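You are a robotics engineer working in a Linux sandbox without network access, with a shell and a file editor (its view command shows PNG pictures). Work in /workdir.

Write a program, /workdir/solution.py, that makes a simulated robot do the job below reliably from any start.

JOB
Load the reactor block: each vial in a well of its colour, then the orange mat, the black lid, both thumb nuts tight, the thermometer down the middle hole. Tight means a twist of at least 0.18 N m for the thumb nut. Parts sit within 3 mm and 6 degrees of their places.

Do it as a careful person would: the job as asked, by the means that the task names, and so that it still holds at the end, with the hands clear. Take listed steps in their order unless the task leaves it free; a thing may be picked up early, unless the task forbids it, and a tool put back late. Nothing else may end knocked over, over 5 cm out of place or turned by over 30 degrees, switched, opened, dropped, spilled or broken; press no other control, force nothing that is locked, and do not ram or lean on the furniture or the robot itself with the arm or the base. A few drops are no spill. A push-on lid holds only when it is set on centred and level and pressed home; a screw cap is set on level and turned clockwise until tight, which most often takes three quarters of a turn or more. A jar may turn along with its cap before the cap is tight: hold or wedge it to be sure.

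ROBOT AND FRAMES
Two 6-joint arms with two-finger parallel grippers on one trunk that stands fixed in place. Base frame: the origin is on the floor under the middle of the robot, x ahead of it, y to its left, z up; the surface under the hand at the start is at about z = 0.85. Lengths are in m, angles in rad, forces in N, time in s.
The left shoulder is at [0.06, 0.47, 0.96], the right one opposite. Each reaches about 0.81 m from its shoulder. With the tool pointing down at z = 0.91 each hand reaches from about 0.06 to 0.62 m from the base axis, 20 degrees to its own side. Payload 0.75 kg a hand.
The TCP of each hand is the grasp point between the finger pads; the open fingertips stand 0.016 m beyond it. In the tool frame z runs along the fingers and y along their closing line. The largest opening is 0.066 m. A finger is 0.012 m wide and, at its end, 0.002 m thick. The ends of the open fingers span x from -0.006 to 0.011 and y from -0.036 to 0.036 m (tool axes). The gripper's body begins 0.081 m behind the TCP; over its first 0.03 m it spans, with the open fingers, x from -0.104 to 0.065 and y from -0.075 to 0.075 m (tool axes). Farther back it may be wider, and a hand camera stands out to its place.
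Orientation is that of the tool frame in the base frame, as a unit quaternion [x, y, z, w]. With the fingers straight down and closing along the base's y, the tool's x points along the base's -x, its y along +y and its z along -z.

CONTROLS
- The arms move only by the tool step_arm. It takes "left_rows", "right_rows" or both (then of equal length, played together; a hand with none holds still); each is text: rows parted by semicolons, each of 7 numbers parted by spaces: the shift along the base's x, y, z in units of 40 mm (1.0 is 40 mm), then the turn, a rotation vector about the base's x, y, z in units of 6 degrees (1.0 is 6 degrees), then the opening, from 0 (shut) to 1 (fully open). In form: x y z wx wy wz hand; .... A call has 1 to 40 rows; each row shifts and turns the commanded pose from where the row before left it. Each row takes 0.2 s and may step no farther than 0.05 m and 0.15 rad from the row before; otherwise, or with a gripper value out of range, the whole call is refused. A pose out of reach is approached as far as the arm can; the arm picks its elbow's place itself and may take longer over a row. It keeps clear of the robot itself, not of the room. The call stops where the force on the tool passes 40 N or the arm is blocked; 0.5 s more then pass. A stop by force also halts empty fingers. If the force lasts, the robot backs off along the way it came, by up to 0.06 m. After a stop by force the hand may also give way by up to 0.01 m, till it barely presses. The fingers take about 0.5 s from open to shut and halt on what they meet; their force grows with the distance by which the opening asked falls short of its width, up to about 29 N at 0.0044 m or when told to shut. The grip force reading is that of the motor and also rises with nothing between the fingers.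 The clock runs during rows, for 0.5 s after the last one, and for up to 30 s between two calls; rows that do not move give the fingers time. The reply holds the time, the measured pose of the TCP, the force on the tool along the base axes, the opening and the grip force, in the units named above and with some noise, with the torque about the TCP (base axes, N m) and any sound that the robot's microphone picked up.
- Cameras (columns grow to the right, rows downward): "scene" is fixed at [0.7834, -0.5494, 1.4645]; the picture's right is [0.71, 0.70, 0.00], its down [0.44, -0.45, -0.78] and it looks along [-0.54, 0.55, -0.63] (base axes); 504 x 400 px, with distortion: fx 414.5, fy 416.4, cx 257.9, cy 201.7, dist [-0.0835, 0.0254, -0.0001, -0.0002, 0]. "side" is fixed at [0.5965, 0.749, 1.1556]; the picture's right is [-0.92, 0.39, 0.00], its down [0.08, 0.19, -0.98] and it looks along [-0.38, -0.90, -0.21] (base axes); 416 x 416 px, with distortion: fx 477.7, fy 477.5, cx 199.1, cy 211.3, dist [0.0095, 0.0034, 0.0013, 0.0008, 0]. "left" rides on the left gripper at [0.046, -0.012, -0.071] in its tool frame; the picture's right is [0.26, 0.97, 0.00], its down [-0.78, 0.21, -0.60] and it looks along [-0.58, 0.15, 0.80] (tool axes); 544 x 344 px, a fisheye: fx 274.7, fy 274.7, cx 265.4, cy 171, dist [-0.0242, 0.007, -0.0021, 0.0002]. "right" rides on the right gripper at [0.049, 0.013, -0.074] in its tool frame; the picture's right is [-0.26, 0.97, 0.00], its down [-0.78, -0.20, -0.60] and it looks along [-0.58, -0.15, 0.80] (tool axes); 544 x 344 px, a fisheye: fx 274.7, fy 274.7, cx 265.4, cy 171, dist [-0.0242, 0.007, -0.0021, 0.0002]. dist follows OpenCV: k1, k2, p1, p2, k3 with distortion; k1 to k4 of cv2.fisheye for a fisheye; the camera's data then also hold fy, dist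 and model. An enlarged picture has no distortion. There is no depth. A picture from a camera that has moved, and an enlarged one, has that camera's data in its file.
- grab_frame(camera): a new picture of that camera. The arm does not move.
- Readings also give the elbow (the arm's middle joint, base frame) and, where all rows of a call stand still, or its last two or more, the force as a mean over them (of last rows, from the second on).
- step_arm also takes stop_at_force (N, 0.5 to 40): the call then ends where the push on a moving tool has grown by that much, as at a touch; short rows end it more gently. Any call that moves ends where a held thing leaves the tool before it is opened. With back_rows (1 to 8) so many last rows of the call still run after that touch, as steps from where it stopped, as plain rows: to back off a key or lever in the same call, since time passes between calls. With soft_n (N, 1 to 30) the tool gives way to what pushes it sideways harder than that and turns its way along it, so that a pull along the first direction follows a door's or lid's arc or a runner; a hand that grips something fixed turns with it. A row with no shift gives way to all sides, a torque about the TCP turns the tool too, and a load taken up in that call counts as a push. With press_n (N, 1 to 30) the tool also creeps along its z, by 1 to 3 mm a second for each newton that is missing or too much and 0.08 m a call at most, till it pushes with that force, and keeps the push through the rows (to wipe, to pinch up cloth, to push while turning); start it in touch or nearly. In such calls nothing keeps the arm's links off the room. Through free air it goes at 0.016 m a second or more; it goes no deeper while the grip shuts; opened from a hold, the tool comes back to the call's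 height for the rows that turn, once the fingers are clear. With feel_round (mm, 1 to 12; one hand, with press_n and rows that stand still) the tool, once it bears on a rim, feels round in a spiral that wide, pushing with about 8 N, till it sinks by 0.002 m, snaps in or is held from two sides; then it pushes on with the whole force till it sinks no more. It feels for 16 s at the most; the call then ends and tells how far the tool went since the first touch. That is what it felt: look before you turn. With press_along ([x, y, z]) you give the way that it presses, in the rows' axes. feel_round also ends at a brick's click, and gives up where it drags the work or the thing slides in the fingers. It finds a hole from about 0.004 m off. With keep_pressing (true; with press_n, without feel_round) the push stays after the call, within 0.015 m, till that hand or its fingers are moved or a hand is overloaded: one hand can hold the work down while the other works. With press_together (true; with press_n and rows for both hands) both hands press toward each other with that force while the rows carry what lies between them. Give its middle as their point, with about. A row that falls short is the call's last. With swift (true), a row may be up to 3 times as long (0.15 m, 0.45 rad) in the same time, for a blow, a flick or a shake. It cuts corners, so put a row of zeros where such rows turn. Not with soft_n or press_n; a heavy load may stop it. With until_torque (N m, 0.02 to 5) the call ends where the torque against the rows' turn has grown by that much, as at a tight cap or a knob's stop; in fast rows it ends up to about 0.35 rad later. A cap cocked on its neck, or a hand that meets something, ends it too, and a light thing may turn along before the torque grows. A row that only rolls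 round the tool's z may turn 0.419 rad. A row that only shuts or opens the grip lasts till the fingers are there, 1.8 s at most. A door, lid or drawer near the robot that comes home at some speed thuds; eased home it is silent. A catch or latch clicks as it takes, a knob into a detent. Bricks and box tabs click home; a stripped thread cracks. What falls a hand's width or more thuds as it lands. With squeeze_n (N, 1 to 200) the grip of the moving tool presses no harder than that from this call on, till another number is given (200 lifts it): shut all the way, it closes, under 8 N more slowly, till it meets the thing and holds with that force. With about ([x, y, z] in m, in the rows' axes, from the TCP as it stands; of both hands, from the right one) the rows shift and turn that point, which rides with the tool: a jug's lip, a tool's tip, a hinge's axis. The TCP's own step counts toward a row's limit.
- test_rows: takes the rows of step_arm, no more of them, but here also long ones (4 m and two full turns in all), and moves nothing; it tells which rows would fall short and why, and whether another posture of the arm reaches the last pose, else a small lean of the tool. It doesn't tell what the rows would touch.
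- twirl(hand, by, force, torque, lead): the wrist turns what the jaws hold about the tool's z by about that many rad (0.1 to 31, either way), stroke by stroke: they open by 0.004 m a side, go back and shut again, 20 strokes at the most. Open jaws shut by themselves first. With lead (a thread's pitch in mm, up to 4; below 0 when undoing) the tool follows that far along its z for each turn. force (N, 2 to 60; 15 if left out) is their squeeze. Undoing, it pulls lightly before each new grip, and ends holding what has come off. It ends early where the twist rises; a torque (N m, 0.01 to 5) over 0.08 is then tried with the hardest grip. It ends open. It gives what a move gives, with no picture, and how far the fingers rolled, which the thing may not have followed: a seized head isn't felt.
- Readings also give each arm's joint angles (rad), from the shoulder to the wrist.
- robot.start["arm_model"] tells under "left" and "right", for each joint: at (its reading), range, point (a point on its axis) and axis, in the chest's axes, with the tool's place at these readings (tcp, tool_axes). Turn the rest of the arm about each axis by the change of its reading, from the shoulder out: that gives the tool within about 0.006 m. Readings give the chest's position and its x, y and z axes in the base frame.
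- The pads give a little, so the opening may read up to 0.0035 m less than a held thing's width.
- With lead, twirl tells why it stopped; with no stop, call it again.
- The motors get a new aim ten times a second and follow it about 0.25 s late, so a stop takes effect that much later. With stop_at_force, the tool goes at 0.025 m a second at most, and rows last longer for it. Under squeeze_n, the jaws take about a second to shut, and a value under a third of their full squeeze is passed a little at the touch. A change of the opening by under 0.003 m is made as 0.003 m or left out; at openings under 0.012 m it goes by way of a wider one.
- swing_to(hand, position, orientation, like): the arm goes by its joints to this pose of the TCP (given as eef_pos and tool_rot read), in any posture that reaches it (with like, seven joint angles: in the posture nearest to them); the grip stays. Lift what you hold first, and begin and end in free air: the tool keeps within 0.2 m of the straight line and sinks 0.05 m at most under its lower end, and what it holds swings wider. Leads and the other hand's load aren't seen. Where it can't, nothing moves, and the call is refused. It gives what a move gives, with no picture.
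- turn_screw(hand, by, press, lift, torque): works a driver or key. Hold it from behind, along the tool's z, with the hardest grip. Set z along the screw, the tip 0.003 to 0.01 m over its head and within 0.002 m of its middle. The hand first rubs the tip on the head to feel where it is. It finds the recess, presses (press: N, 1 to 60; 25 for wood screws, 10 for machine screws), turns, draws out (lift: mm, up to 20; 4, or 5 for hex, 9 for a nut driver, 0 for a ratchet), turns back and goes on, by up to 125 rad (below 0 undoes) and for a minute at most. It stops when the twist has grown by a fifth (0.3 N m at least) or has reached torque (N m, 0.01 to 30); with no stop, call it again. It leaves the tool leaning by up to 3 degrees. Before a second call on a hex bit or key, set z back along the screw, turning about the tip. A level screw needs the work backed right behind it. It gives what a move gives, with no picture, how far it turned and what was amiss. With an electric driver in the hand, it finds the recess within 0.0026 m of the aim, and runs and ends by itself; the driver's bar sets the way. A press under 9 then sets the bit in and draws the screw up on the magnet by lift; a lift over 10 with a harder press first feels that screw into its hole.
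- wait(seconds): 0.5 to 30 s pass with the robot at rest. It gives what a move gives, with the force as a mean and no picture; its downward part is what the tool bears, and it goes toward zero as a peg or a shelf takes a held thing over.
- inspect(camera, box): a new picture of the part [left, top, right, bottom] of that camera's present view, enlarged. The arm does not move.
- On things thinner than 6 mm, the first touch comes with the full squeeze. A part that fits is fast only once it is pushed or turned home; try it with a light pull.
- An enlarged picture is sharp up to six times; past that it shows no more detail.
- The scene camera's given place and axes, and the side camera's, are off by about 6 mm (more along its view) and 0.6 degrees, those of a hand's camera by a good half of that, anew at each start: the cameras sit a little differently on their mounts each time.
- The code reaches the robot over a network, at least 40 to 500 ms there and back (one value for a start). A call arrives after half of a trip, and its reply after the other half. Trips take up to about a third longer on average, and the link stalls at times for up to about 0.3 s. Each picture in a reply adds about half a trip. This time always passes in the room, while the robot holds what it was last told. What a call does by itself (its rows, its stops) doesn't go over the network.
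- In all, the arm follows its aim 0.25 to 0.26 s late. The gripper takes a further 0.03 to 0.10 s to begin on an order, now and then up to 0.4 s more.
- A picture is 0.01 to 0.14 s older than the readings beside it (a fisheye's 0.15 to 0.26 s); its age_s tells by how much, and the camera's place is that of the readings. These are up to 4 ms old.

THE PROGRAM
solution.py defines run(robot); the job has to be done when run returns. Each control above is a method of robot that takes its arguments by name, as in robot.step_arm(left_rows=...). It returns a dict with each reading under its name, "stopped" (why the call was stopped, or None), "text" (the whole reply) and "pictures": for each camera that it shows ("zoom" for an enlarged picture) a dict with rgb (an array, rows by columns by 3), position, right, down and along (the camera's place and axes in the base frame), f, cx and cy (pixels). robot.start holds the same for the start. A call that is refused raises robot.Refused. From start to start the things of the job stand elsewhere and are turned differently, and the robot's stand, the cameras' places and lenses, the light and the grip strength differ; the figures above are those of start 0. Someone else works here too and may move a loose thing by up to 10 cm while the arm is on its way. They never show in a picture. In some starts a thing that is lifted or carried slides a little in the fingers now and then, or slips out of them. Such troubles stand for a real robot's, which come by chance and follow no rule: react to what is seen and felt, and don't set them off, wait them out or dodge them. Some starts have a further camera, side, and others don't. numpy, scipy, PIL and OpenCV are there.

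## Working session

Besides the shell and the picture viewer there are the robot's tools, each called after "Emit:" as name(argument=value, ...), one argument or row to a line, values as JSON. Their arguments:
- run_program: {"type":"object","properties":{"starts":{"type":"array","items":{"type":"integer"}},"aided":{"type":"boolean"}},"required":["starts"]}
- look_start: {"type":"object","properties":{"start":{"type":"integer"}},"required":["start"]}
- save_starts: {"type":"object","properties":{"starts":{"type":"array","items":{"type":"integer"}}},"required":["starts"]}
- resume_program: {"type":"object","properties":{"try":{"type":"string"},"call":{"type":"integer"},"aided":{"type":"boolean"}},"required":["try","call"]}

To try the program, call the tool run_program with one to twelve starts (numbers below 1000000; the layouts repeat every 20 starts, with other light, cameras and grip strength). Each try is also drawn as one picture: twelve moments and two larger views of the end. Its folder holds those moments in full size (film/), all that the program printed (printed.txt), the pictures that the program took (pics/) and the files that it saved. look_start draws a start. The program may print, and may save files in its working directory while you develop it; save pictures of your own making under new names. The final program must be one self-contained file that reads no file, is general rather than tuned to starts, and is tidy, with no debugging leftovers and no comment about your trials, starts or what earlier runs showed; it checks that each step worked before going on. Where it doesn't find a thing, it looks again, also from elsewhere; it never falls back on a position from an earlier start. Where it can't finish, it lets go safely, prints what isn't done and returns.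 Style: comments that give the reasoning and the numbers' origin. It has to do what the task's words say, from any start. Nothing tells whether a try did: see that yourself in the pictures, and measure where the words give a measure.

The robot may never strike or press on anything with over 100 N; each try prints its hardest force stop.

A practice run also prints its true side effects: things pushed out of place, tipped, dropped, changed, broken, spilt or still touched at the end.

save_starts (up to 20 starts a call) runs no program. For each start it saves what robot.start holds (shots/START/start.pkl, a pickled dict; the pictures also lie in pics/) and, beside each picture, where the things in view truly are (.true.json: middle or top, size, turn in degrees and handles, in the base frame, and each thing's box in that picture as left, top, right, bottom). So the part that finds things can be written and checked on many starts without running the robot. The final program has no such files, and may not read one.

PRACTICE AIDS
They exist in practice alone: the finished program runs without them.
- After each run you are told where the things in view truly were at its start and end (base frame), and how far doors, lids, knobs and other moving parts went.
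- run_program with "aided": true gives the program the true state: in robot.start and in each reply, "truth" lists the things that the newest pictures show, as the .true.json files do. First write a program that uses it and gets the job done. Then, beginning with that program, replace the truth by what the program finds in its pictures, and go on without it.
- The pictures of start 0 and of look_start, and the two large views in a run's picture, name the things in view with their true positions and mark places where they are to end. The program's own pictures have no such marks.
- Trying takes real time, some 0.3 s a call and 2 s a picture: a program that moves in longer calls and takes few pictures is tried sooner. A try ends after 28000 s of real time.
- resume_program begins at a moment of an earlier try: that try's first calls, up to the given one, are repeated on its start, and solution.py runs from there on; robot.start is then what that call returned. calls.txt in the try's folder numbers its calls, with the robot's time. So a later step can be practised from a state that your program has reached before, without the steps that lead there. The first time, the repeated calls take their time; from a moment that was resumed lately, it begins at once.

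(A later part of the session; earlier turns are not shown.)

```bash
cd /workdir; ls runs | tail -15; wc -l src/p*.py; cat runs/024_start404/notes.txt | tail -60
```

```text
023_start317
023_start318
023_start319
024_start400
024_start403
024_start404
024_start406
024_start407
024_start408
024_start410
024_start411
024_start414
024_start415
024_start417
024_start418
  401 src/p1_arm.py
  261 src/p2_vision.py
  158 src/p3_calibrate.py
  256 src/p4_things.py
  284 src/p5_find.py
   94 src/p6_plan.py
  143 src/p7_handle.py
  292 src/p8_job.py
 1889 total
1131 1962   push 0.26 0.6 -0.0 0.0 / -0.0 -0.0 -7.2
1132 1963   push 0.26 1.0 -0.0 -0.1 / 0.0 -0.2 -9.7
1133 1964   push 0.32 1.1 -0.0 0.0 / 0.0 -0.2 -11.9
1134 1965   push 0.29 1.3 -0.1 0.1 / 0.1 -0.2 -14.6
1135 1966   push 0.27 1.6 -0.3 0.0 / 0.1 -0.2 -17.0
1136 1967   push 0.18 2.3 -0.3 0.2 / 0.3 -0.2 -20.2
1137 1968   push 0.32 2.8 -0.5 0.1 / 0.3 -0.2 -22.1
1138 1969   push 0.36 2.8 -0.7 0.1 / 0.2 -0.3 -24.5
1139 1970   push 0.39 2.9 -1.1 0.1 / 0.3 -0.3 -26.8
1141 1974 CHECKPOINT tight
1141 1974 route thermometer right to goal cost 18.3 6.3 8.0 lean [51, 50]
1146 1982 check thermometer 0.71 0.6 -0.3 1.2 / -0.3 0.8 -0.0
1147 1984   aim 0 [[1.8, 1.1], [1.8, 1.1]] 16.4 q3 0.79
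1148 1986   aim 1 [[0.1, 0.8], [-0.1, 0.6]] 18.9 q3 0.79
1150 1989 grip thermometer 0.0254 26.0 -0.4 -1.0 0.9 / 0.4 -0.4 -0.1
1153 1992 load thermometer 0.83 5.5 0.5 -6.0 / -0.8 8.8 1.1 pad [-2.3 -1.5 64.8] 0.65
1158 2001 load thermometer 0.94 -1.1 -0.1 1.5 / 0.1 -1.4 -0.2 pad [-2.3 -1.8 64.7] 0.94
1160 2002 mark 0.78 -0.9 -0.9 0.2 / -0.0 0.0 -0.0 view [ 1. 59. 75.]
1161 2004   aim 0 [[1.7, -0.4]] 6.3 q3 1.46
1162 2006   aim 1 [[0.2, 0.2]] 8.1 q3 1.46
1164 2010   nudge 5.6 5.6
1165 2011 rim 0 5.6 0.6 0.4 5.7 / -1.2 -0.4 0.6
1169 2015 load thermometer 0.71 0.4 -0.6 3.4 / -0.1 3.2 0.0 pad [-7.4 -5.8 66.4] 0.71
1171 2016 mark 0.81 0.1 0.3 0.2 / -0.0 0.0 -0.0 view [ 2. 58. 73.]
1172 2018   aim 0 [[-2.4, -0.6]] 6.1 q3 1.44
1173 2020   aim 1 [[0.8, -0.6]] 4.6 q3 1.44
1174 2022   aim 2 [[-0.1, -0.5]] 5.3 q3 1.44
1176 2026   nudge 3.5 -1.1
1176 2026 rim 1 -1.1 -0.7 -0.5 -1.1 / -0.9 1.0 -0.4
1177 2027   slide 29 0.2 0.4 -0.0 0.1 / -0.0 -0.1 0.0
1178 2029   slide 19 -1.0 0.9 -1.2 -1.1 / -0.2 -0.0 -0.2
1179 2031   slide 10 1.3 1.1 -1.6 1.3 / 0.1 -0.2 -0.2
1181 2034   nudge 9.4 9.3
1182 2035   slide 0 9.3 1.2 -0.9 9.0 / -1.3 -0.5 0.6
1186 2041 load thermometer 0.69 -0.7 -0.7 1.9 / 0.3 0.6 -0.7 pad [-9.2 -7.9 66.6] 0.69
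1189 2043 mark 0.88 -0.2 0.2 0.2 / -0.0 0.0 -0.0 view [ 1. 58. 75.]
1190 2046   aim 0 [[-0.6, 1.8]] 4.7 q3 1.48
1192 2049   aim 1 [[1.1, 0.9]] 6.6 q3 1.48
1193 2051   aim 2 [[-0.3, -0.4]] 6.9 q3 1.48
1194 2053 rim 2 1.3 -0.0 -0.1 1.3 / 0.3 0.3 0.2
1195 2055   slide 33 0.7 0.4 -1.1 0.7 / 0.0 -0.2 0.1
1197 2058   nudge 3.3 3.0
1198 2060   nudge 3.0 2.5
1199 2060   slide 25 2.5 1.6 -0.1 2.1 / -1.2 -0.3 -0.0
1201 2064   nudge 7.8 3.6
1202 2065   nudge 3.6 1.3
1202 2065   slide 17 1.3 2.9 -1.3 0.8 / -1.2 -0.5 -0.1
1204 2069   nudge 3.8 0.9
1204 2069   slide 8 0.9 2.8 -2.3 0.7 / 0.0 -0.7 -0.3
1206 2072   nudge 5.9 5.7
1207 2073   slide 0 5.7 3.7 -2.0 5.5 / -0.4 -0.5 -0.1
1213 2080 confirm thermometer 0 0.25 0.1 0.3 -0.7 / 1.6 1.6 -0.0
1213 2080 confirm thermometer 6 0.34 -0.4 -0.2 5.8 / -0.3 -1.0 -0.0
1213 2080 confirm thermometer 12 0.33 -1.0 1.7 13.8 / -2.3 -2.1 0.0
1213 2080 confirm thermometer 18 0.53 -0.7 0.9 19.3 / -2.7 -2.3 -0.0
1213 2080 TROUBLE the thermometer doesn't sit in its place
1294 2194 confirm thermometer 0 0.47 -0.0 -0.0 -0.5 / 0.0 0.0 0.0
1294 2194 CHECKPOINT p15
1294 2194 find block 0.9 0.1 0.4 -1.9 / 0.2 0.4 1.0
1294 2194 CHECKPOINT tight
```

```bash
cd /workdir; cat src/p8_job.py
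```

```text
# ---------------------------------------------------------------- the job

PITCH = 1 * MM  # of the M6 studs
TIGHT = 0.29  # N m: the 0.18 asked for, and a margin of four times the reading's noise
WRIST_FRICTION = 0.06  # N m, read in free turns


class Job(Hands):
    """Each step does whatever is still missing of it, so it can be taken up again after a mishap."""

    def __init__(self, robot):
        super().__init__([Arm(robot, "right"), Arm(robot, "left")])
        self.tours, self.calibrated = 0, False

    def survey(self):
        """Looks over the bench till all things are found; the first time, this also calibrates the arms."""
        pictures = []
        for _ in range(3):
            pictures += self.tour(self.tours)
            self.tours += 1
            if not self.calibrated and calibrate(self.arms, (self.block, self.rack), pictures):
                self.calibrated = True
                self.block.read_colours(pictures)
            if self.calibrated:
                self.take_stock(pictures)
            if all(thing.pose is not None for thing in self.things):
                break
        if not self.calibrated:
            raise Trouble("the pictures don't agree on the block and the rack")

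    def on_block(self, x, y, height):
        return self.block.pose @ pose([x, y, height - BLOCK_TOP])

    def free(self, places, things):
        """Those places on the block that none of these things has taken."""
        return [place for place in places if all(norm((thing.pose[:3, 3] - carry(self.block.pose, place))[:2]) > 10 * MM
                                                 for thing in things if thing in self.placed)]

    def sight_block(self, arm, near=None):
        """Notes where the block is, by its rings or by the plate that covers them. Seen from the
        same pose of the arm as the load, the arm's errors drop out."""
        self.measure_load(arm)
        top, rings = self.cover(), carry(self.block.pose, self.block.marks)
        if top is self.block:
            picture = arm.look(rings if near is None else rings[np.argsort(norm(rings - near))[:6]])
        else:
            picture = arm.look(body(top))
        hiding = [arm.load, *(self.placed if top is self.block else [])]
        picture = picture.without(*(body(thing, top.pose[2, 3]) for thing in hiding))
        T, support = fit(top.outline, top.pose, [picture], [3 * MM, 3 * MM, MM, 0.3 * DEG, 0.3 * DEG, DEG], **LONG_SEARCH)
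        note("block", round(support, 2), change(top.pose, T))  # DEV
        if support < 0.5:
            raise Trouble("the block isn't where it was")
        self.move_block(T @ inverse(top.pose))

    def sight_mark(self, arm, seat, way, outline, mark):
        """Sights a stud or the middle hole, at `mark` in the block's axes, past the load."""
        expected = self.block.pose @ pose(mark)
        around = carry(expected, np.vstack([circle(r, count=12)[:, :3] for r in (4 * MM, 8 * MM, 12 * MM)]))
        view = self.clear_view(arm, shifted(seat, (way + 20 * MM) * Z) @ inverse(arm.held), around, MM * np.array([25, 40, 60]))
        move = arm.line if norm((arm.tool - view)[:3, 3]) < 0.07 else arm.swing
        move(view)
        self.measure_load(arm)
        picture = arm.look(around).without(*carry(arm.load.pose, arm.load.parts))
        T, support = fit(outline, expected, [picture], [3 * MM, 3 * MM, 0.5 * MM] + [0.1 * DEG] * 3, **WIDE_SEARCH)
        note("mark", round(support, 2), change(expected, T), "view", ((view @ arm.held - seat)[:3, 3] * 1e3).round())  # DEV
        if support < 0.4:
            raise Trouble("the block isn't where it was")
        self.move_block(pose((T - expected)[:3, 3]))

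    def let_go(self, arm):
        """Lets go of what was threaded in, and checks from a little way back that it sits in its place."""
        thing = arm.load
        self.release(arm)
        thing.pose, high = self.block.pose @ self.bound[1], arm.over(arm.tool)
        back = shifted(high, 40 * MM * unit((high @ arm.camera_in_tool() - thing.pose)[:3, 3] * [1, 1, 0]))
        arm.swing(back if arm.room(back) > 0 else high)
        if not self.is_seated([arm.look(body(thing, BLOCK_TOP))]):
            raise Trouble(f"the {thing.name} doesn't sit in its place")

    def wells_for(self, vial):
        wells = [mark for mark, colour in zip(self.block.marks, self.block.colours) if colour == vial.colour]
        return [self.on_block(*well[:2], WELL_FLOOR) for well in self.free(wells, self.vials)]

    def next_vial(self):
        """From right to left, so that the arms take few turns. One that is hemmed in waits,
        and so does one that lies: the hand needs room to lean over it."""
        for vial in sorted((v for v in self.loose(self.vials) if v.pose is not None), key=lambda v: (v.pose[2, 2] < 0.5, v.pose[1, 3])):
            if min(self.costs(arm, vial, vial.pose, vial.grasps)[0].min() for arm in self.arms) < 6:
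                return vial
        return min(self.loose(self.vials), key=lambda vial: vial.pose is None)

    def load_vials(self):
        while self.loose(self.vials):
            vial = self.next_vial()
            goals, way = self.wells_for(vial), BLOCK_TOP - WELL_FLOOR
            arm, index = self.fetch(vial, goals, 3)
            goal = self.turned_to_hand(arm, goals[index])
            arm.swing(shifted(goal, (way + 22 * MM) * Z) @ inverse(arm.held))
            self.thread(arm, goal, way, lambda: self.sight_block(arm, goal[:3, 3]))
            self.let_go(arm)

    def load_plate(self, plate):
        if plate in self.placed:
            return
        for nut in self.loose(self.nuts):  # one that lies on the plate has to go first
            if nut.pose is not None and plate.pose is not None and gap(carry(nut.pose, nut.middle) * [1, 1, 0], plate.prisms()) < 3 * MM:
                rests = self.rests(nut)
                arm, index = self.fetch(nut, rests)
                self.set_down(arm, rests[index])
        arm, _ = self.fetch(plate, [self.on_block(0, 0, plate.seat)], 2)
        goal, way = self.turned_to_hand(arm, self.on_block(0, 0, plate.seat)), STUD_TOP - plate.seat

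        def sight():  # the plate hides what is under it, so the block is seen from aside
            over = shifted(goal, (SAFE_HEIGHT + 5 * MM - plate.seat) * Z) @ inverse(arm.held)
            top = self.cover()
            points = np.vstack([curve[:, :3] for curve, _ in top.outline(Z)])
            arm.swing(self.clear_view(arm, over, carry(top.pose, points), MM * np.array([60, 90, 120])))
            self.sight_block(arm)
            arm.swing(shifted(goal, (way + 16 * MM) * Z) @ inverse(arm.held))

        self.thread(arm, goal, way, sight)
        self.let_go(arm)

    def start_nut(self, nut):
        if nut.pose is not None:  # with the vials gone, it shows better which way up it is
            nut.pose = self.identify(nut, carry(nut.pose, nut.middle))
        studs, way = self.free(self.block.studs, self.nuts), 8.5 * MM  # it slides on that far, till the thread bites
        goals = [self.on_block(*stud[:2], STUD_TOP - way) for stud in studs]
        arm, index = self.fetch(nut, goals, 3)
        goal, tip = self.turned_to_hand(arm, goals[index]), studs[index] + (STUD_TOP - BLOCK_TOP) * Z
        self.thread(arm, goal, way, lambda: self.sight_mark(arm, goal, way, stud_outline, tip))
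        self.let_go(arm)

    def gauge(self, arm, nut):
        """Notes where a nut is on its stud, and gives its height over the lid. The knurls make it seem 1 mm higher.
        A hand that followed each small error sideways would drag the block along, stroke by stroke."""
        picture = arm.look(carry(nut.pose, 1.5 * nut.hull))
        T, support = fit(nut.outline, nut.pose, [picture], [2 * MM] * 3 + [0.5 * DEG, 0.5 * DEG, nut.spin_doubt], **WIDE_SEARCH)
        note("gauge", round(support, 2), change(nut.pose, T), round(T[2, 3] * 1e3, 1), seen("thumb nut"))  # DEV
        if support < 0.45 or T[2, 3] > STUD_TOP - 2 * MM:
            raise Trouble("the thumb nut isn't on its stud")
        if moved := norm((T - nut.pose)[:2, 3]) > 2.5 * MM:
            studs = carry(self.block.pose, self.block.studs)[:, :2]
            studs[norm(studs - T[:2, 3]).argmin()] = T[:2, 3]
            self.move_block(level_pose(self.block.studs, studs, self.block.pose[2, 3]) @ inverse(self.block.pose))
        nut.pose = shifted(nut.pose, (T - nut.pose)[:3, 3] * [moved, moved, 1])
        return T[2, 3] - NUT_SEAT - MM

    def reach_for(self, nut):
        """Brings a hand over a nut on its stud. Gives the arm and its grasps along a stroke."""
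        arm, grasps = self.stroke(nut)
        note("stroke", arm.side, len(grasps), np.degrees(np.arccos(-grasps[0, 2, 2])))  # DEV
        self.use(arm)
        arm.opening = nut.opening
        arm.swing(shifted(nut.pose @ grasps[0], 25 * MM * Z))
        return arm, grasps

    def take_nut(self, arm, nut, grasps):
        """Grips a nut on its stud. Gives the joint angles along the stroke from there."""
        T = nut.pose @ grasps[0]
        off = arm.tool[:3, 3] - T[:3, 3]
        if norm(off * [1, 1, 0.5]) < 2 * MM:  # still in place from the stroke before
            arm.grip(0, squeeze_n=nut.squeeze)
        else:
            self.close_on(arm, nut, T, 14 * MM if off[2] > 10 * MM else 3 * MM)
        path = np.array([arm.joints_for(nut.pose @ grasp) for grasp in grasps])
        return path + arm.q - path[0]

    def run_down(self, nut):
        """Spins a nut down to within a millimetre of the lid. One that went on alone would tip the lid up."""
        arm, grasps = self.reach_for(nut)
        turned = 0
        while (steps := min(int((self.gauge(arm, nut) - 0.8 * MM) / PITCH * len(nut.spins)), len(grasps) - 1)) >= min(6, len(grasps) - 1):
            if turned > 14 * len(nut.spins):  # twice the thread's length
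                raise Trouble("the thumb nut doesn't go down its stud")
            path = self.take_nut(arm, nut, grasps)[:steps + 1]
            arm.follow(path[1:], swift=True)
            if norm((arm.tool - arm.tool_at(path[-1]))[:3, 3]) > 1.5 * MM:  # a leaning hand strays, and takes the block along
                note("strayed", change(arm.tool_at(path[-1]), arm.tool))  # DEV
                arm.follow(path[-1:])
            note("turned", steps, arm.read("ft_torque"), arm.read("wrist_force"), change(nut.pose @ grasps[steps], arm.tool))  # DEV
            arm.grip(nut.opening)
            arm.follow(path[::-1][1:], swift=True)
            turned += steps
        arm.line(shifted(arm.tool, 30 * MM * Z), 10 * MM)

    def wring(self, nut):
        """Turns a nut on, by half a turn at most. Gives how far it went till it was tight, or else infinity."""
        arm, grasps = self.reach_for(nut)
        self.gauge(arm, nut)
        path = self.take_nut(arm, nut, grasps)
        start, angle, twists = arm.tool, np.inf, [0]
        # The last joint tells the twist best. Leaning, it gets only a part of it, and up to 0.2 N m of sideways strain.
        enough = WRIST_FRICTION - TIGHT * start[2, 2] + 0.2 * norm(start[:2, 2])
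        arm.follow(path[1:min(13, len(path) - 1)], until_torque=0.2)
        note("wring", arm.reply["stopped"], change(start, arm.tool), arm.read("ft_torque"))  # DEV
        onward = nut.pose @ turns(Z, -2.5 * DEG) @ inverse(nut.pose)
        for _ in range(16 if arm.reply["stopped"] else 0):  # the twist grows by about 0.25 N m a radian
            if norm(path - arm.q).argmin() == len(path) - 1:
                break
            arm.send([arm.aim + arm.joints_for(onward @ arm.tool) - arm.joints_for(arm.tool)] * 2)
            twists.append(-arm.read("ft_torque") @ arm.read_pose()[:3, 2])
            note("  push", round(twists[-1], 2), change(start, arm.tool))  # DEV
            if np.mean(twists[-2:]) > enough:
                angle = norm(turn_between(start, arm.tool))
                print(f"A thumb nut holds a twist of {np.mean(twists[-2:]) - WRIST_FRICTION:.2f} N m.")
                break
        arm.grip(nut.opening)
        arm.line(shifted(arm.tool, 30 * MM * Z), 10 * MM)
        return angle

    def load_nuts(self):
        for nut in sorted(self.nuts, key=lambda nut: nut not in self.placed):
            if nut not in self.placed:
                self.start_nut(nut)
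            self.run_down(nut)

    def tighten_nuts(self):
        """Tightens the nuts by turns, so that the lid bears evenly, till one has stayed tight while the other was tightened."""
        checkpoint(self, "down")  # DEV
        nuts = [nut for nut in self.placed if nut in self.nuts][::-1]
        before = np.inf
        for nut in nuts * 12:
            angle = self.wring(nut)
            if np.isfinite(before) and angle < 0.5:
                return
            before = angle
        raise Trouble("the thumb nuts don't get tight")

    def load_thermometer(self):
        checkpoint(self, "tight")  # DEV
        thing, hole = self.thermometer, (NUT_SEAT - BLOCK_TOP) * Z
        if thing in self.placed:
            return
        goal = self.on_block(0, 0, NUT_SEAT - thing.stem + thing.drop)
        arm, _ = self.fetch(thing, [goal], 2)
        thing.drawn = True
        seat = shifted(self.turned_to_hand(arm, goal), -thing.drop * Z)
        self.thread(arm, seat, thing.stem, lambda: self.sight_mark(arm, seat, thing.stem, hole_outline, hole))
        self.let_go(arm)

    def free_hands(self, keep=None):
        """After a mishap: lifts the hands clear and sets down what they still hold."""
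        for arm in self.arms:
            arm.send([arm.aim])
            if arm.load and not arm.grips(arm.load):
                arm.load = None
            if not arm.load:
                arm.grip(min(max(arm.opening, arm.read("gripper_width") + 10 * MM), FULL_OPENING))
            arm.line(arm.over(arm.tool), 10 * MM)
            if arm.load and arm.load is not keep:
                self.put_aside(arm)

    def persist(self, step, tries):
        """Does a step. After each mishap it frees the hands, looks over the bench anew and takes the step up again."""
        for left in range(tries, -1, -1):
            try:
                if left < tries:
                    self.free_hands(keep=self.thermometer)  # it stands nowhere but in a hole
                    self.survey()
                return step()
            except Trouble as trouble:
                note("TROUBLE", trouble)  # DEV
                if not left:
                    raise
                print(f"Looking again: {trouble}.")


def run(robot):
    job = Job(robot)
    steps = [("finding the parts", job.survey, 1),
             ("the vials", job.load_vials, 10),
             ("the mat", lambda: job.load_plate(job.mat), 4),
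             ("the lid", lambda: job.load_plate(job.lid), 4),
             ("putting on the thumb nuts", job.load_nuts, 6),
             ("tightening them", job.tighten_nuts, 3),
             ("the thermometer", job.load_thermometer, 4)]
    try:
        while steps:
            job.persist(*steps[0][1:])
            steps.pop(0)
        print("The reactor block is loaded.")
    except Trouble as trouble:
        print(f"Gave up: {trouble}. Not done: {', '.join(name for name, _, _ in steps)}.")
    try:
        job.free_hands()
        job.use(None)
    except Trouble as trouble:
        print(f"The hands may not be clear: {trouble}.")
```

```bash
cd /workdir; cat src/p5_find.py; cat src/p7_handle.py
```

```text
# ---------------------------------------------------------------- finding the things
# A thing shows at the same place in all pictures only on the plane at its own height. So top
# views, averaged over the pictures, suggest places; fitting the outline there decides.

def paint(rgb):
    """Which of the HUES each RGB value has, by its index; -1 where it is pale or dark."""
    hue, saturation, value = np.moveaxis(cv2.cvtColor(rgb, cv2.COLOR_RGB2HSV), -1, 0)
    nearest = np.argmax(np.cos(DEG * (np.arange(361)[:, None] - list(HUES.values()))), 1)
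    return np.where((saturation > 0.38) & (value > 40), nearest[hue.astype(int)], -1)


def roughness(rgb):
    """How sharply the lightness changes at each pixel, from 0 to 1."""
    return np.tanh(np.hypot(*np.gradient(lightness(rgb))) / 0.02)


def top_view(pictures, levels, *heights):
    """The mean of `levels`, a function of a picture's top views at these heights, over the pictures."""
    total, count = 0, 0.5  # what only one picture shows counts less
    for picture in pictures:
        views, seen = zip(*(picture.from_above(height) for height in heights))
        seen = np.all(seen, 0)
        total, count = total + levels(*views) * seen, count + seen
    return np.float32(total / count)


def best_place(score, height, headings):
    """The level pose with the highest score, to 3 mm. `score` is given a function that reads a
    top view at a point of the thing, for all places of the thing's origin at once."""
    def reader(heading):
        return lambda view, point: np.roll(view[::3, ::3], np.rint(carry(turns(Z, heading), point)[:2] / (-3 * MM)).astype(int), (0, 1))

    scores = np.array([score(reader(heading)) for heading in headings])
    k, i, j = np.unravel_index(scores.argmax(), scores.shape)
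    return pose([*GRID[3 * i, 3 * j], height], headings[k] * Z)


def nearest_views(pictures, T, count=8):
    showing = [picture for picture in pictures if picture.shows(T[None, :3, 3])[0]]
    return sorted(showing, key=lambda picture: norm(picture.eye - T[:3, 3]))[:count]


def best_fit(thing, guesses, pictures):
    """Of several ways that a round thing may lie, the one whose outline fits best: (support, pose)."""
    fits = [fit(thing.outline, guess, pictures, thing.doubt_at(guess, 6 * MM, 15 * DEG), (5 * MM, 3 * MM, 1.5 * MM, MM))
            for guess in guesses]
    return max(((support, T) for T, support in fits), key=lambda found: found[0])


class Bench:
    """What is known of the bench and the things on it."""

    def __init__(self, arms):
        self.arms, self.working = arms, None
        self.block, self.rack = Block(), Rack()
        self.vials = [Vial(colour) for colour in COLOURS * 2]
        self.mat = Plate("orange mat", MAT_SEAT, 5 * MM, tint("orange"), (-2 * MM, 1.2 * MM), 20)
        self.lid = Plate("black lid", LID_SEAT, 10 * MM, darkness, (3 * MM, 5 * MM), 30)
        self.nuts, self.thermometer = [Nut(), Nut()], Thermometer()
        self.things = [*self.vials, self.mat, self.lid, *self.nuts, self.thermometer]
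        self.bars = []  # that the mat and the lid lay on
        self.placed = []  # what is on the block, in order
        self.bound = None  # what is on its way in, and its seat in the block's axes

    def loose(self, things):
        return [thing for thing in things if thing not in self.placed and all(arm.load is not thing for arm in self.arms)]

    def missing(self, things):
        return [thing for thing in self.loose(things) if thing.pose is None]

    def cover(self):
        """The block, or the topmost plate on it."""
        return next((plate for plate in (self.lid, self.mat) if plate in self.placed), self.block)

    def move_block(self, move):
        """Moves the block, which stays level, and all that is on it."""
        T = move @ self.block.pose
        move = pose(T[:3, 3], np.arctan2(T[1, 0], T[0, 0]) * Z) @ inverse(self.block.pose)
        for thing in (self.block, *self.placed):
            thing.pose = move @ thing.pose

    def obstacles(self, *but):
        things = [p for thing in self.things if thing not in but and thing.pose is not None for p in thing.prisms()]
        return [prism(np.eye(4), 9, 9, BENCH), *self.block.prisms(), *self.rack.prisms(), *self.bars, *things]

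    def clutter(self):
        """Other lab ware stands behind the rack (beakers, tubes, a pipette stand) and far to its left (boxes)."""
        return [prism(self.rack.pose @ pose([x, y, 0]), 0.5, half_width, top)
                for x, y, half_width, top in ((0.68, 0, 1, 0.95), (0.69, 0, 0.1, 0.98), (0.665, 0.17, 0.055, 1.14), (0, 0.87, 0.5, 0.92))]

    def floor(self, spot, thing):
        """The height on which a small thing stands at a spot."""
        if thing in self.vials and norm(carry(self.rack.pose, self.rack.marks)[:, :2] - spot).min() < 6 * MM:
            return HOLE_FLOOR
        plates = [plate for plate in self.loose([self.mat, self.lid]) if plate.pose is not None]
        flats = [flat.prisms()[0] for flat in (self.rack, *plates)]
        return max([BENCH] + [flat[-1] for flat in flats if gap(np.r_[spot, 0], [flat]) < 0])

    # ---- looking

    def use(self, arm):
        """Only one arm is over the bench at a time; the other waits beside its shoulder."""
        for other in self.arms:
            if other is not arm and self.working is not arm:
                other.swing(tool_pose([0.22, 0.52 * np.sign(other.shoulder[1]), 1.08], 0))
        self.working = arm

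    def tour(self, number):
        """Takes pictures of the whole bench with both arms. Each tour looks from other places."""
        grids, pictures, turn = (self.block, self.rack), [], 25 * np.sin(2 * number)
        for k, arm in sorted(enumerate(self.arms), key=lambda item: item[1] is not self.working):
            if arm.load:
                continue
            self.use(arm)
            for other, shift, heading, lean, roll, distance in SURVEY:
                grid, mirror = grids[(k + other) % 2], 1 - 2 * k
                middle = [0.42, 0.13 if grid is self.rack else -0.13, grid.height] if grid.pose is None else grid.pose[:3, 3]
                T = view_pose(arm, np.add(middle, [*shift, 0]), mirror * (heading + turn) * DEG, lean * DEG, mirror * roll * DEG, distance)
                if T is not None:
                    arm.opening, arm.keep_off = FULL_OPENING, [] if self.rack.pose is None else self.clutter()
                    arm.swing(T)
                    pictures.append(arm.look())
                for grid in grids:
                    if grid.pose is None:
                        grid.search(pictures[-1:])
        return pictures

    def look_at(self, arm, thing, points):
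        """An enlarged picture of these points round a thing, less what vials hide of it."""
        picture = arm.look(points)
        others = [body(vial) for vial in self.loose(self.vials) if vial.pose is not None and vial is not thing]
        return picture.without(*(other for other in others if picture.hides(other, points.mean(0))))

    def close_ups(self, thing, middle):
        """Two enlarged pictures of a thing, from both sides of the nearest free arm."""
        arm = min(self.arms, key=lambda arm: norm(arm.shoulder - middle) + (arm.load is not None))
        self.use(arm)
        pictures = []
        for turn in (-50 * DEG, 50 * DEG):
            if (T := view_pose(arm, middle, arm.bearing(middle) + turn, 10 * DEG, 0, 0.17)) is not None:
                arm.swing(T)
                pictures.append(self.look_at(arm, thing, middle + (thing.length / 2 + 12 * MM) * np.r_[np.eye(3), -np.eye(3)]))
        return pictures

    # ---- finding

    def spots(self, score, least, floor, thing):
        """The best places in a top view where the thing can rest at about this height, with that height."""
        found = [np.r_[spot, self.floor(spot, thing)] for spot in peaks(score, least, most=80)]
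        return [spot for spot in found if abs(spot[2] - floor) < 6 * MM and gap(spot, [self.block.prisms()[0], *self.clutter()]) > 0
                and carry(inverse(self.rack.pose), spot)[0] > -0.175][:4]  # the bench's front edge

    def is_seated(self, pictures):
        """Whether the thing that was on its way in sits in its place. The hole or the studs leave it
        little play sideways, so a slanting view tells its height well. One that hangs higher is noted there."""
        thing, seat = self.bound[0], self.block.pose @ self.bound[1]
        for lift in MM * np.array([0, 6, 12, 18]):
            T, support = fit(thing.seated_outline, shifted(seat, lift * Z), pictures, [MM, MM, 4 * MM, DEG, DEG, thing.spin_doubt])
            note("confirm", thing.name, round(lift * 1e3), round(support, 2), change(seat, T))  # DEV
            if support > 0.45 and norm((T - seat)[:2, 3]) < 4 * MM and T[2, 3] > seat[2, 3] - 4 * MM:
                if T[2, 3] < seat[2, 3] + 3 * MM:
                    thing.pose, self.bound = seat, None
                    self.placed.append(thing)
                    checkpoint(self, "p%d" % len(self.placed))  # DEV
                    return True
                thing.pose = T
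        return False

    def find_block(self, pictures):
        """Finds the block again: by the plate on it, or else by the colours in and round its wells."""
        top = self.cover()
        if top is self.block:
            colours = np.arange(len(COLOURS))[:, None, None]
            views = [ring_mean(view, 0, 13) for view in top_view(pictures, lambda view: paint(view) == colours, BLOCK_TOP)]
            guess = best_place(lambda at: sum(at(views[COLOURS.index(c)], mark).clip(0, 0.2) for c, mark in zip(top.colours, top.marks)),
                               BLOCK_TOP, np.arange(0, 360, 4) * DEG)
            guesses = [top.pose, guess]
        else:
            guesses = [top.pose, self.plate_place(top, pictures, top.seat)]
        for guess in guesses:
            move = guess @ inverse(top.pose)
            hiding = [carry(move, body(thing, top.pose[2, 3])) for thing in self.placed if thing.prisms()[-1][-1] > top.prisms()[0][-1] + MM]
            views = [picture.without(*hiding) for picture in nearest_views(pictures, guess)]
            T, support = fit(top.outline, guess, views, [5 * MM, 5 * MM, MM, 0.2 * DEG, 0.2 * DEG, 3 * DEG], **LONG_SEARCH)
            note("find block", round(support, 2), change(top.pose, T))  # DEV
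            if support > 0.6:
                return self.move_block((T if T[:3, 0] @ top.pose[:3, 0] > 0 else T @ turns(Z, np.pi)) @ inverse(top.pose))
        raise Trouble("the block is nowhere to be seen")

    @staticmethod
    def plate_place(plate, pictures, height):
        view = cv2.blur(top_view(pictures, plate.feature, height + plate.thickness), (3, 3))
        edge = box_outline(Z, 104 * MM, 29 * MM, 0, None)[0][::3]
        return best_place(lambda at: sum((at(view, p[:3] - 6 * MM * p[6:]) - at(view, p[:3] + 6 * MM * p[6:])).clip(0, 0.2) for p in edge),
                          height, np.arange(0, 180, 4) * DEG)

    def find_plate(self, plate, pictures):
        for height in BAR_TOP, BLOCK_TOP, plate.seat, STUD_TOP:  # the last three, if it has slipped on its way
            guess = self.plate_place(plate, pictures, height)
            T, support = fit(plate.outline, guess, nearest_views(pictures, guess), [5 * MM] * 3 + [2 * DEG] * 3, **plate.search)
            note("plate", plate.name, round(support, 2), change(guess, T))  # DEV
            if support > 0.6:
                plate.pose = T
                return

    def identify(self, thing, middle):
        """Tells from close-ups whether the thing is at this place, and which way up. Gives its pose or None."""
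        views = self.close_ups(thing, middle)
        if views:
            support, T = best_fit(thing, thing.resting_poses(np.r_[middle[:2], self.floor(middle[:2], thing)]), views)
            note("close", thing.name, round(support, 2), round(T[2, 2]), carry(T, thing.middle).round(3))  # DEV
            return thing.right_way(T, views) if support > 0.6 else None

    def settle_on(self, things, suggestions, pictures):
        """Gives like things their poses, from the best of the suggestions (each a list of poses at
        one spot). Only a standing vial is plain from afar."""
        kind, things, taken = things[0], list(things), []
        fits = [best_fit(kind, guesses, views) for guesses in suggestions if (views := nearest_views(pictures, guesses[0]))]
        fits = sorted((found for found in fits if found[0] > 0.4), key=lambda found: -found[0])
        note("fits", kind.name, [(round(float(s), 2), round(T[2, 2])) for s, T in fits[:4]])  # DEV
        for support, T in fits[:6]:
            middle = carry(T, kind.middle)
            if things and all(norm((middle - other)[:2]) > 0.8 * kind.width for other in taken):
                if kind not in self.vials or T[2, 2] < 0.5 or support < 0.55:
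                    T = self.identify(things[0], middle)
                if T is not None and all(norm((carry(T, kind.middle) - other)[:2]) > 0.8 * kind.width for other in taken):
                    things.pop(0).pose = T
                    taken.append(carry(T, kind.middle))

    def find_vials(self, pictures):
        colours, floors = np.arange(len(COLOURS))[:, None, None], (BENCH + 2 * MM, RACK_TOP)
        # Seen from above, the label covers the axis between these heights.
        standing = [top_view(pictures, lambda low, high: (paint(low) == colours) & (paint(high) == colours),
                             floor + 11 * MM, floor + 24 * MM) for floor in floors]
        lying = [top_view(pictures, lambda view: paint(view) == colours, floor + 9 * MM) for floor in floors]
        for k, colour in enumerate(COLOURS):
            vials, suggestions = [vial for vial in self.missing(self.vials) if vial.colour == colour], []
            for floor, upright, flat in zip(floors, standing, lying) if vials else ():
                for spot in self.spots(ring_mean(upright[k], 0, 7) - ring_mean(upright[k], 14, 20), 0.1, floor, vials[0]):
                    suggestions.append(vials[0].resting_poses(spot)[:1])
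                for spot in self.spots(ring_mean(flat[k], 0, 13) - ring_mean(flat[k], 20, 26), 0.35, floor, vials[0]):
                    suggestions.append(vials[0].resting_poses(spot)[1:])
            if vials:
                self.settle_on(vials, suggestions, pictures)

    def find_nuts(self, pictures):
        """A nut mirrors what is round it, so it is told by its dark hole or, on its side, by its glints."""
        def hole(rgb):
            return np.tanh((ring_mean(darkness(rgb), 0, 2.5) - ring_mean(darkness(rgb), 4.5, 7)) / 0.15)

        nuts, suggestions = self.missing(self.nuts), []
        known = [body(thing) for thing in (*self.vials, self.thermometer) if thing.pose is not None]
        pictures = [picture.without(*known) for picture in pictures]
        for floor in BENCH, RACK_TOP:
            holes = top_view(pictures, hole, floor + 15 * MM)
            glints = ring_mean(top_view(pictures, roughness, floor + 13 * MM), 0, 10)
            suggestions += [nuts[0].resting_poses(spot)[:2] for spot in self.spots(holes, 0.15, floor, nuts[0])]
            suggestions += [nuts[0].resting_poses(spot)[2:] for spot in self.spots(glints, 0.6, floor, nuts[0])]
        self.settle_on(nuts, suggestions, pictures)

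    def find_thermometer(self, pictures):
        thing, guess = self.thermometer, self.rack.pose @ pose(self.rack.tube + 2 * MM * Z)
        thing.drawn = False
        T, support = fit(thing.outline, guess, nearest_views(pictures, guess), thing.doubt_at(guess, 2 * MM, DEG))
        note("thermometer", round(support, 2), change(guess, T))  # DEV
        if support > 0.5:
            thing.pose = T

    def take_stock(self, pictures):
        """Finds the block and all that is not yet on it, as if they had never been seen."""
        for thing in self.loose(self.things):
            thing.pose = None
        if self.bound and self.loose(self.bound[:1]):
            self.is_seated(self.close_ups(self.bound[0], carry(self.block.pose @ self.bound[1], self.bound[0].hull).mean(0)))
        self.find_block(pictures)
        for plate in self.missing([self.mat, self.lid]):
            self.find_plate(plate, pictures)
            if plate.pose is not None and len(self.bars) < 4 and abs(plate.pose[2, 3] - BAR_TOP) < 4 * MM:
                self.bars += [prism(plate.pose @ pose(x * X), 6 * MM, 40 * MM, BAR_TOP) for x in (-55 * MM, 55 * MM)]
        for things, find in ([self.thermometer], self.find_thermometer), (self.vials, self.find_vials), (self.nuts, self.find_nuts):
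            if self.missing(things):
                find(pictures)


# ---------------------------------------------------------------- picking up and setting down

class Hands(Planner):
    """Moves things. Each move is aimed by a fresh picture, as they may shift or slide in the fingers."""

    def check(self, arm, thing):
        """Looks closely where a thing should be, and notes where it is."""
        picture = self.look_at(arm, thing, body(thing))
        T, support = fit(thing.outline, thing.pose, [picture], thing.doubt_at(thing.pose), **thing.search)
        note("check", thing.name, round(support, 2), change(thing.pose, T))  # DEV
        if support < 0.45:
            raise Trouble(f"the {thing.name} isn't where it was")
        thing.pose = T

    def measure_load(self, arm):
        """Notes how the load sits in the fingers. If it has slid, it may have turned between the pads too."""
        thing, picture = arm.load, arm.look(carry(arm.tool @ arm.held, arm.load.hull))
        doubt = [2 * MM] * 3 + [3 * DEG, 3 * DEG, thing.spin_doubt]
        T, support = fit(thing.outline, picture.tool @ arm.held, [picture], doubt)
        first = support  # DEV
        least = support + 0.12  # a wider search finds more edges by chance
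        for angle in np.array([0, -10, 10, -22, 22] if support < 0.7 else []) * DEG:
            other, more = fit(thing.outline, picture.tool @ pose(PAD, angle * Y) @ pose(-PAD) @ arm.held, [picture], doubt, **thing.search)
            pad = carry(inverse(other) @ picture.tool, PAD)
            if more > max(support, least) and abs(pad[:2] @ (picture.tool[:3, 1] @ other[:3, :2])) < 2.5 * MM:  # midway between the pads
                T, support = other, more
        note("load", thing.name, round(support, 2), change(arm.held, inverse(picture.tool) @ T), "pad", (carry(inverse(T) @ picture.tool, PAD) * 1e3).round(1), round(first, 2))  # DEV
        if support < 0.45 or not arm.grips(thing):
            raise Trouble(f"the {thing.name} has shifted in the fingers")
        thing.pose, arm.held = T, inverse(picture.tool) @ T

    def close_on(self, arm, thing, T, hover):
        """Brings the open fingers to pose T, coming down by `hover`, and shuts them on the thing."""
        pads, height = PAD + [[0, 20 * MM, 0], [0, -20 * MM, 0]], carry(T, PAD)[2]
        arm.take_aim(T, pads, hover, MM)
        short = arm.sink(pads, height)
        if short > 4 * MM:
            raise Trouble(f"the fingers met something beside the {thing.name}")
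        if short < -2 * MM:  # a joint that had stuck has slipped too far
            arm.sink(pads, height)
        arm.grip(0, squeeze_n=thing.squeeze)
        note("grip", thing.name, arm.read("gripper_width"), arm.read("grip_force"), change(T, arm.tool))  # DEV
        if not arm.grips(thing):
            raise Trouble(f"the fingers missed the {thing.name}")

    def pick(self, arm, thing, T):
        self.use(arm)
        grasp = inverse(thing.pose) @ T
        arm.opening = thing.opening
        arm.swing(shifted(T, thing.rise * Z))
        self.check(arm, thing)
        self.close_on(arm, thing, thing.pose @ grasp, 16 * MM)
        arm.load, arm.held, arm.origin, self.bound = thing, inverse(arm.tool) @ thing.pose, thing.pose, None
        arm.line(shifted(arm.tool, thing.rise * Z), 12 * MM)
        self.measure_load(arm)

    def turned_to_hand(self, arm, goal):
        """The goal, turned about its z so that the hand, as it holds the thing, is best placed."""
        cost, tools = self.costs(arm, arm.load, goal, inverse(arm.held)[None])
        if np.isinf(cost[0]):
            raise Trouble(f"the {arm.load.name} can't be set there with this grip")
        return tools[0] @ arm.held

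    def release(self, arm):
        thing = arm.load
        thing.pose, arm.load = arm.tool @ arm.held, None
        arm.grip(thing.opening)
        arm.line(shifted(arm.tool, 30 * MM * Z), 10 * MM)

    def lower(self, arm, rest):
        """Stands the load on a flat place. The last 2 mm of the way are more than is there, to make sure of the touch."""
        thing, middle = arm.load, arm.held[None, :3, 3]
        arm.take_aim(rest @ inverse(arm.held), middle, 8 * MM, 2 * MM)
        lag = arm.sink(middle, rest[2, 3] - 2 * MM)
        note("set down", round(lag * 1e3, 1), change(rest, arm.tool @ arm.held))  # DEV
        self.release(arm)
        thing.pose = rest

    def set_down(self, arm, rest):
        thing, rest = arm.load, self.turned_to_hand(arm, rest)
        arm.swing(shifted(rest, 20 * MM * Z) @ inverse(arm.held))
        self.measure_load(arm)
        self.lower(arm, rest)
        self.check(arm, thing)

    def put_aside(self, arm):
        """Frees a hand after a mishap: the thermometer or a plate goes back where it was, a small thing
        on a free patch. If this grip allows no upright pose, it is laid down as it is held."""
        thing, self.bound = arm.load, None
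        if thing is self.thermometer and np.isfinite(self.costs(arm, thing, arm.origin, inverse(arm.held)[None])[0][0]):
            tube = self.turned_to_hand(arm, arm.origin)
            arm.swing(shifted(tube, thing.rise * Z) @ inverse(arm.held))
            self.thread(arm, tube, thing.stem, lambda: self.measure_load(arm))
            return self.release(arm)
        places = [arm.origin] if isinstance(thing, Plate) else self.rests(thing)
        costs = [self.costs(arm, thing, at, inverse(arm.held)[None])[0][0] for at in places]
        if np.isfinite(min(costs)):
            rest = self.turned_to_hand(arm, places[np.argmin(costs)])
        else:
            at = min((T[:3, 3] for T in places), key=lambda at: norm(at - arm.tool[:3, 3]) + 9 * at[2])
            rest = arm.tool @ arm.held
            rest = shifted(rest, [*(at - rest[:3, 3])[:2], at[2] + MM - arm.lowest(arm.tool)])
        arm.swing(shifted(rest, 20 * MM * Z) @ inverse(arm.held))
        self.lower(arm, rest)

    def fetch(self, thing, goals, care=1):
        """Gets a thing into a hand that can take it to one of the goals, setting it down
        in between if need be. Gives that arm and the goal's index."""
        for arm in self.arms:
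            if arm.load is thing:
                self.use(arm)
                return arm, 0
        if thing.pose is None:
            raise Trouble(f"the {thing.name} is nowhere to be seen")
        for _ in range(5):
            arm, T, to = self.route(thing, goals, care)
            self.pick(arm, thing, T)
            for index, goal in enumerate(goals):
                if to is goal:
                    return arm, index
            self.set_down(arm, to)
        raise Trouble(f"the {thing.name} doesn't get any nearer")

    def thread(self, arm, seat, way, sight):
        """Brings the load to its seat, where the last `way` metres lead into a hole or over a stud.
        `sight` measures the load and the block. If it lands on the rim, it is lifted and aimed anew."""
        thing = arm.load
        self.bound = thing, inverse(self.block.pose) @ seat
        for attempt in range(8):
            sight()
            seat = self.block.pose @ self.bound[1]
            if attempt > 1:  # the sighting may err alike each time, so the aim wanders round it by about the chamfer's width
                seat = seat @ pose(1.3 * MM * turns(Z, 2.4 * attempt)[:3, 0], (-1) ** attempt * 0.4 * DEG * Z)
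            T, leads = seat @ inverse(arm.held), carry(arm.held, thing.leads)
            arm.take_aim(shifted(T, way * Z), leads, 7 * MM, 0.5 * MM)
            short = arm.sink(leads, seat[2, 3] + way - 7 * MM)
            note("rim", attempt, round(short * 1e3, 1), change(shifted(seat, (way - 7 * MM) * Z), arm.tool @ arm.held))  # DEV
            if short < 3 * MM and arm.slide_down(shifted(T, thing.drop * Z), leads) < thing.slack:
                return
            arm.line(shifted(T, (way + 10 * MM) * Z), 6 * MM)
        raise Trouble(f"the {thing.name} doesn't go in")
```

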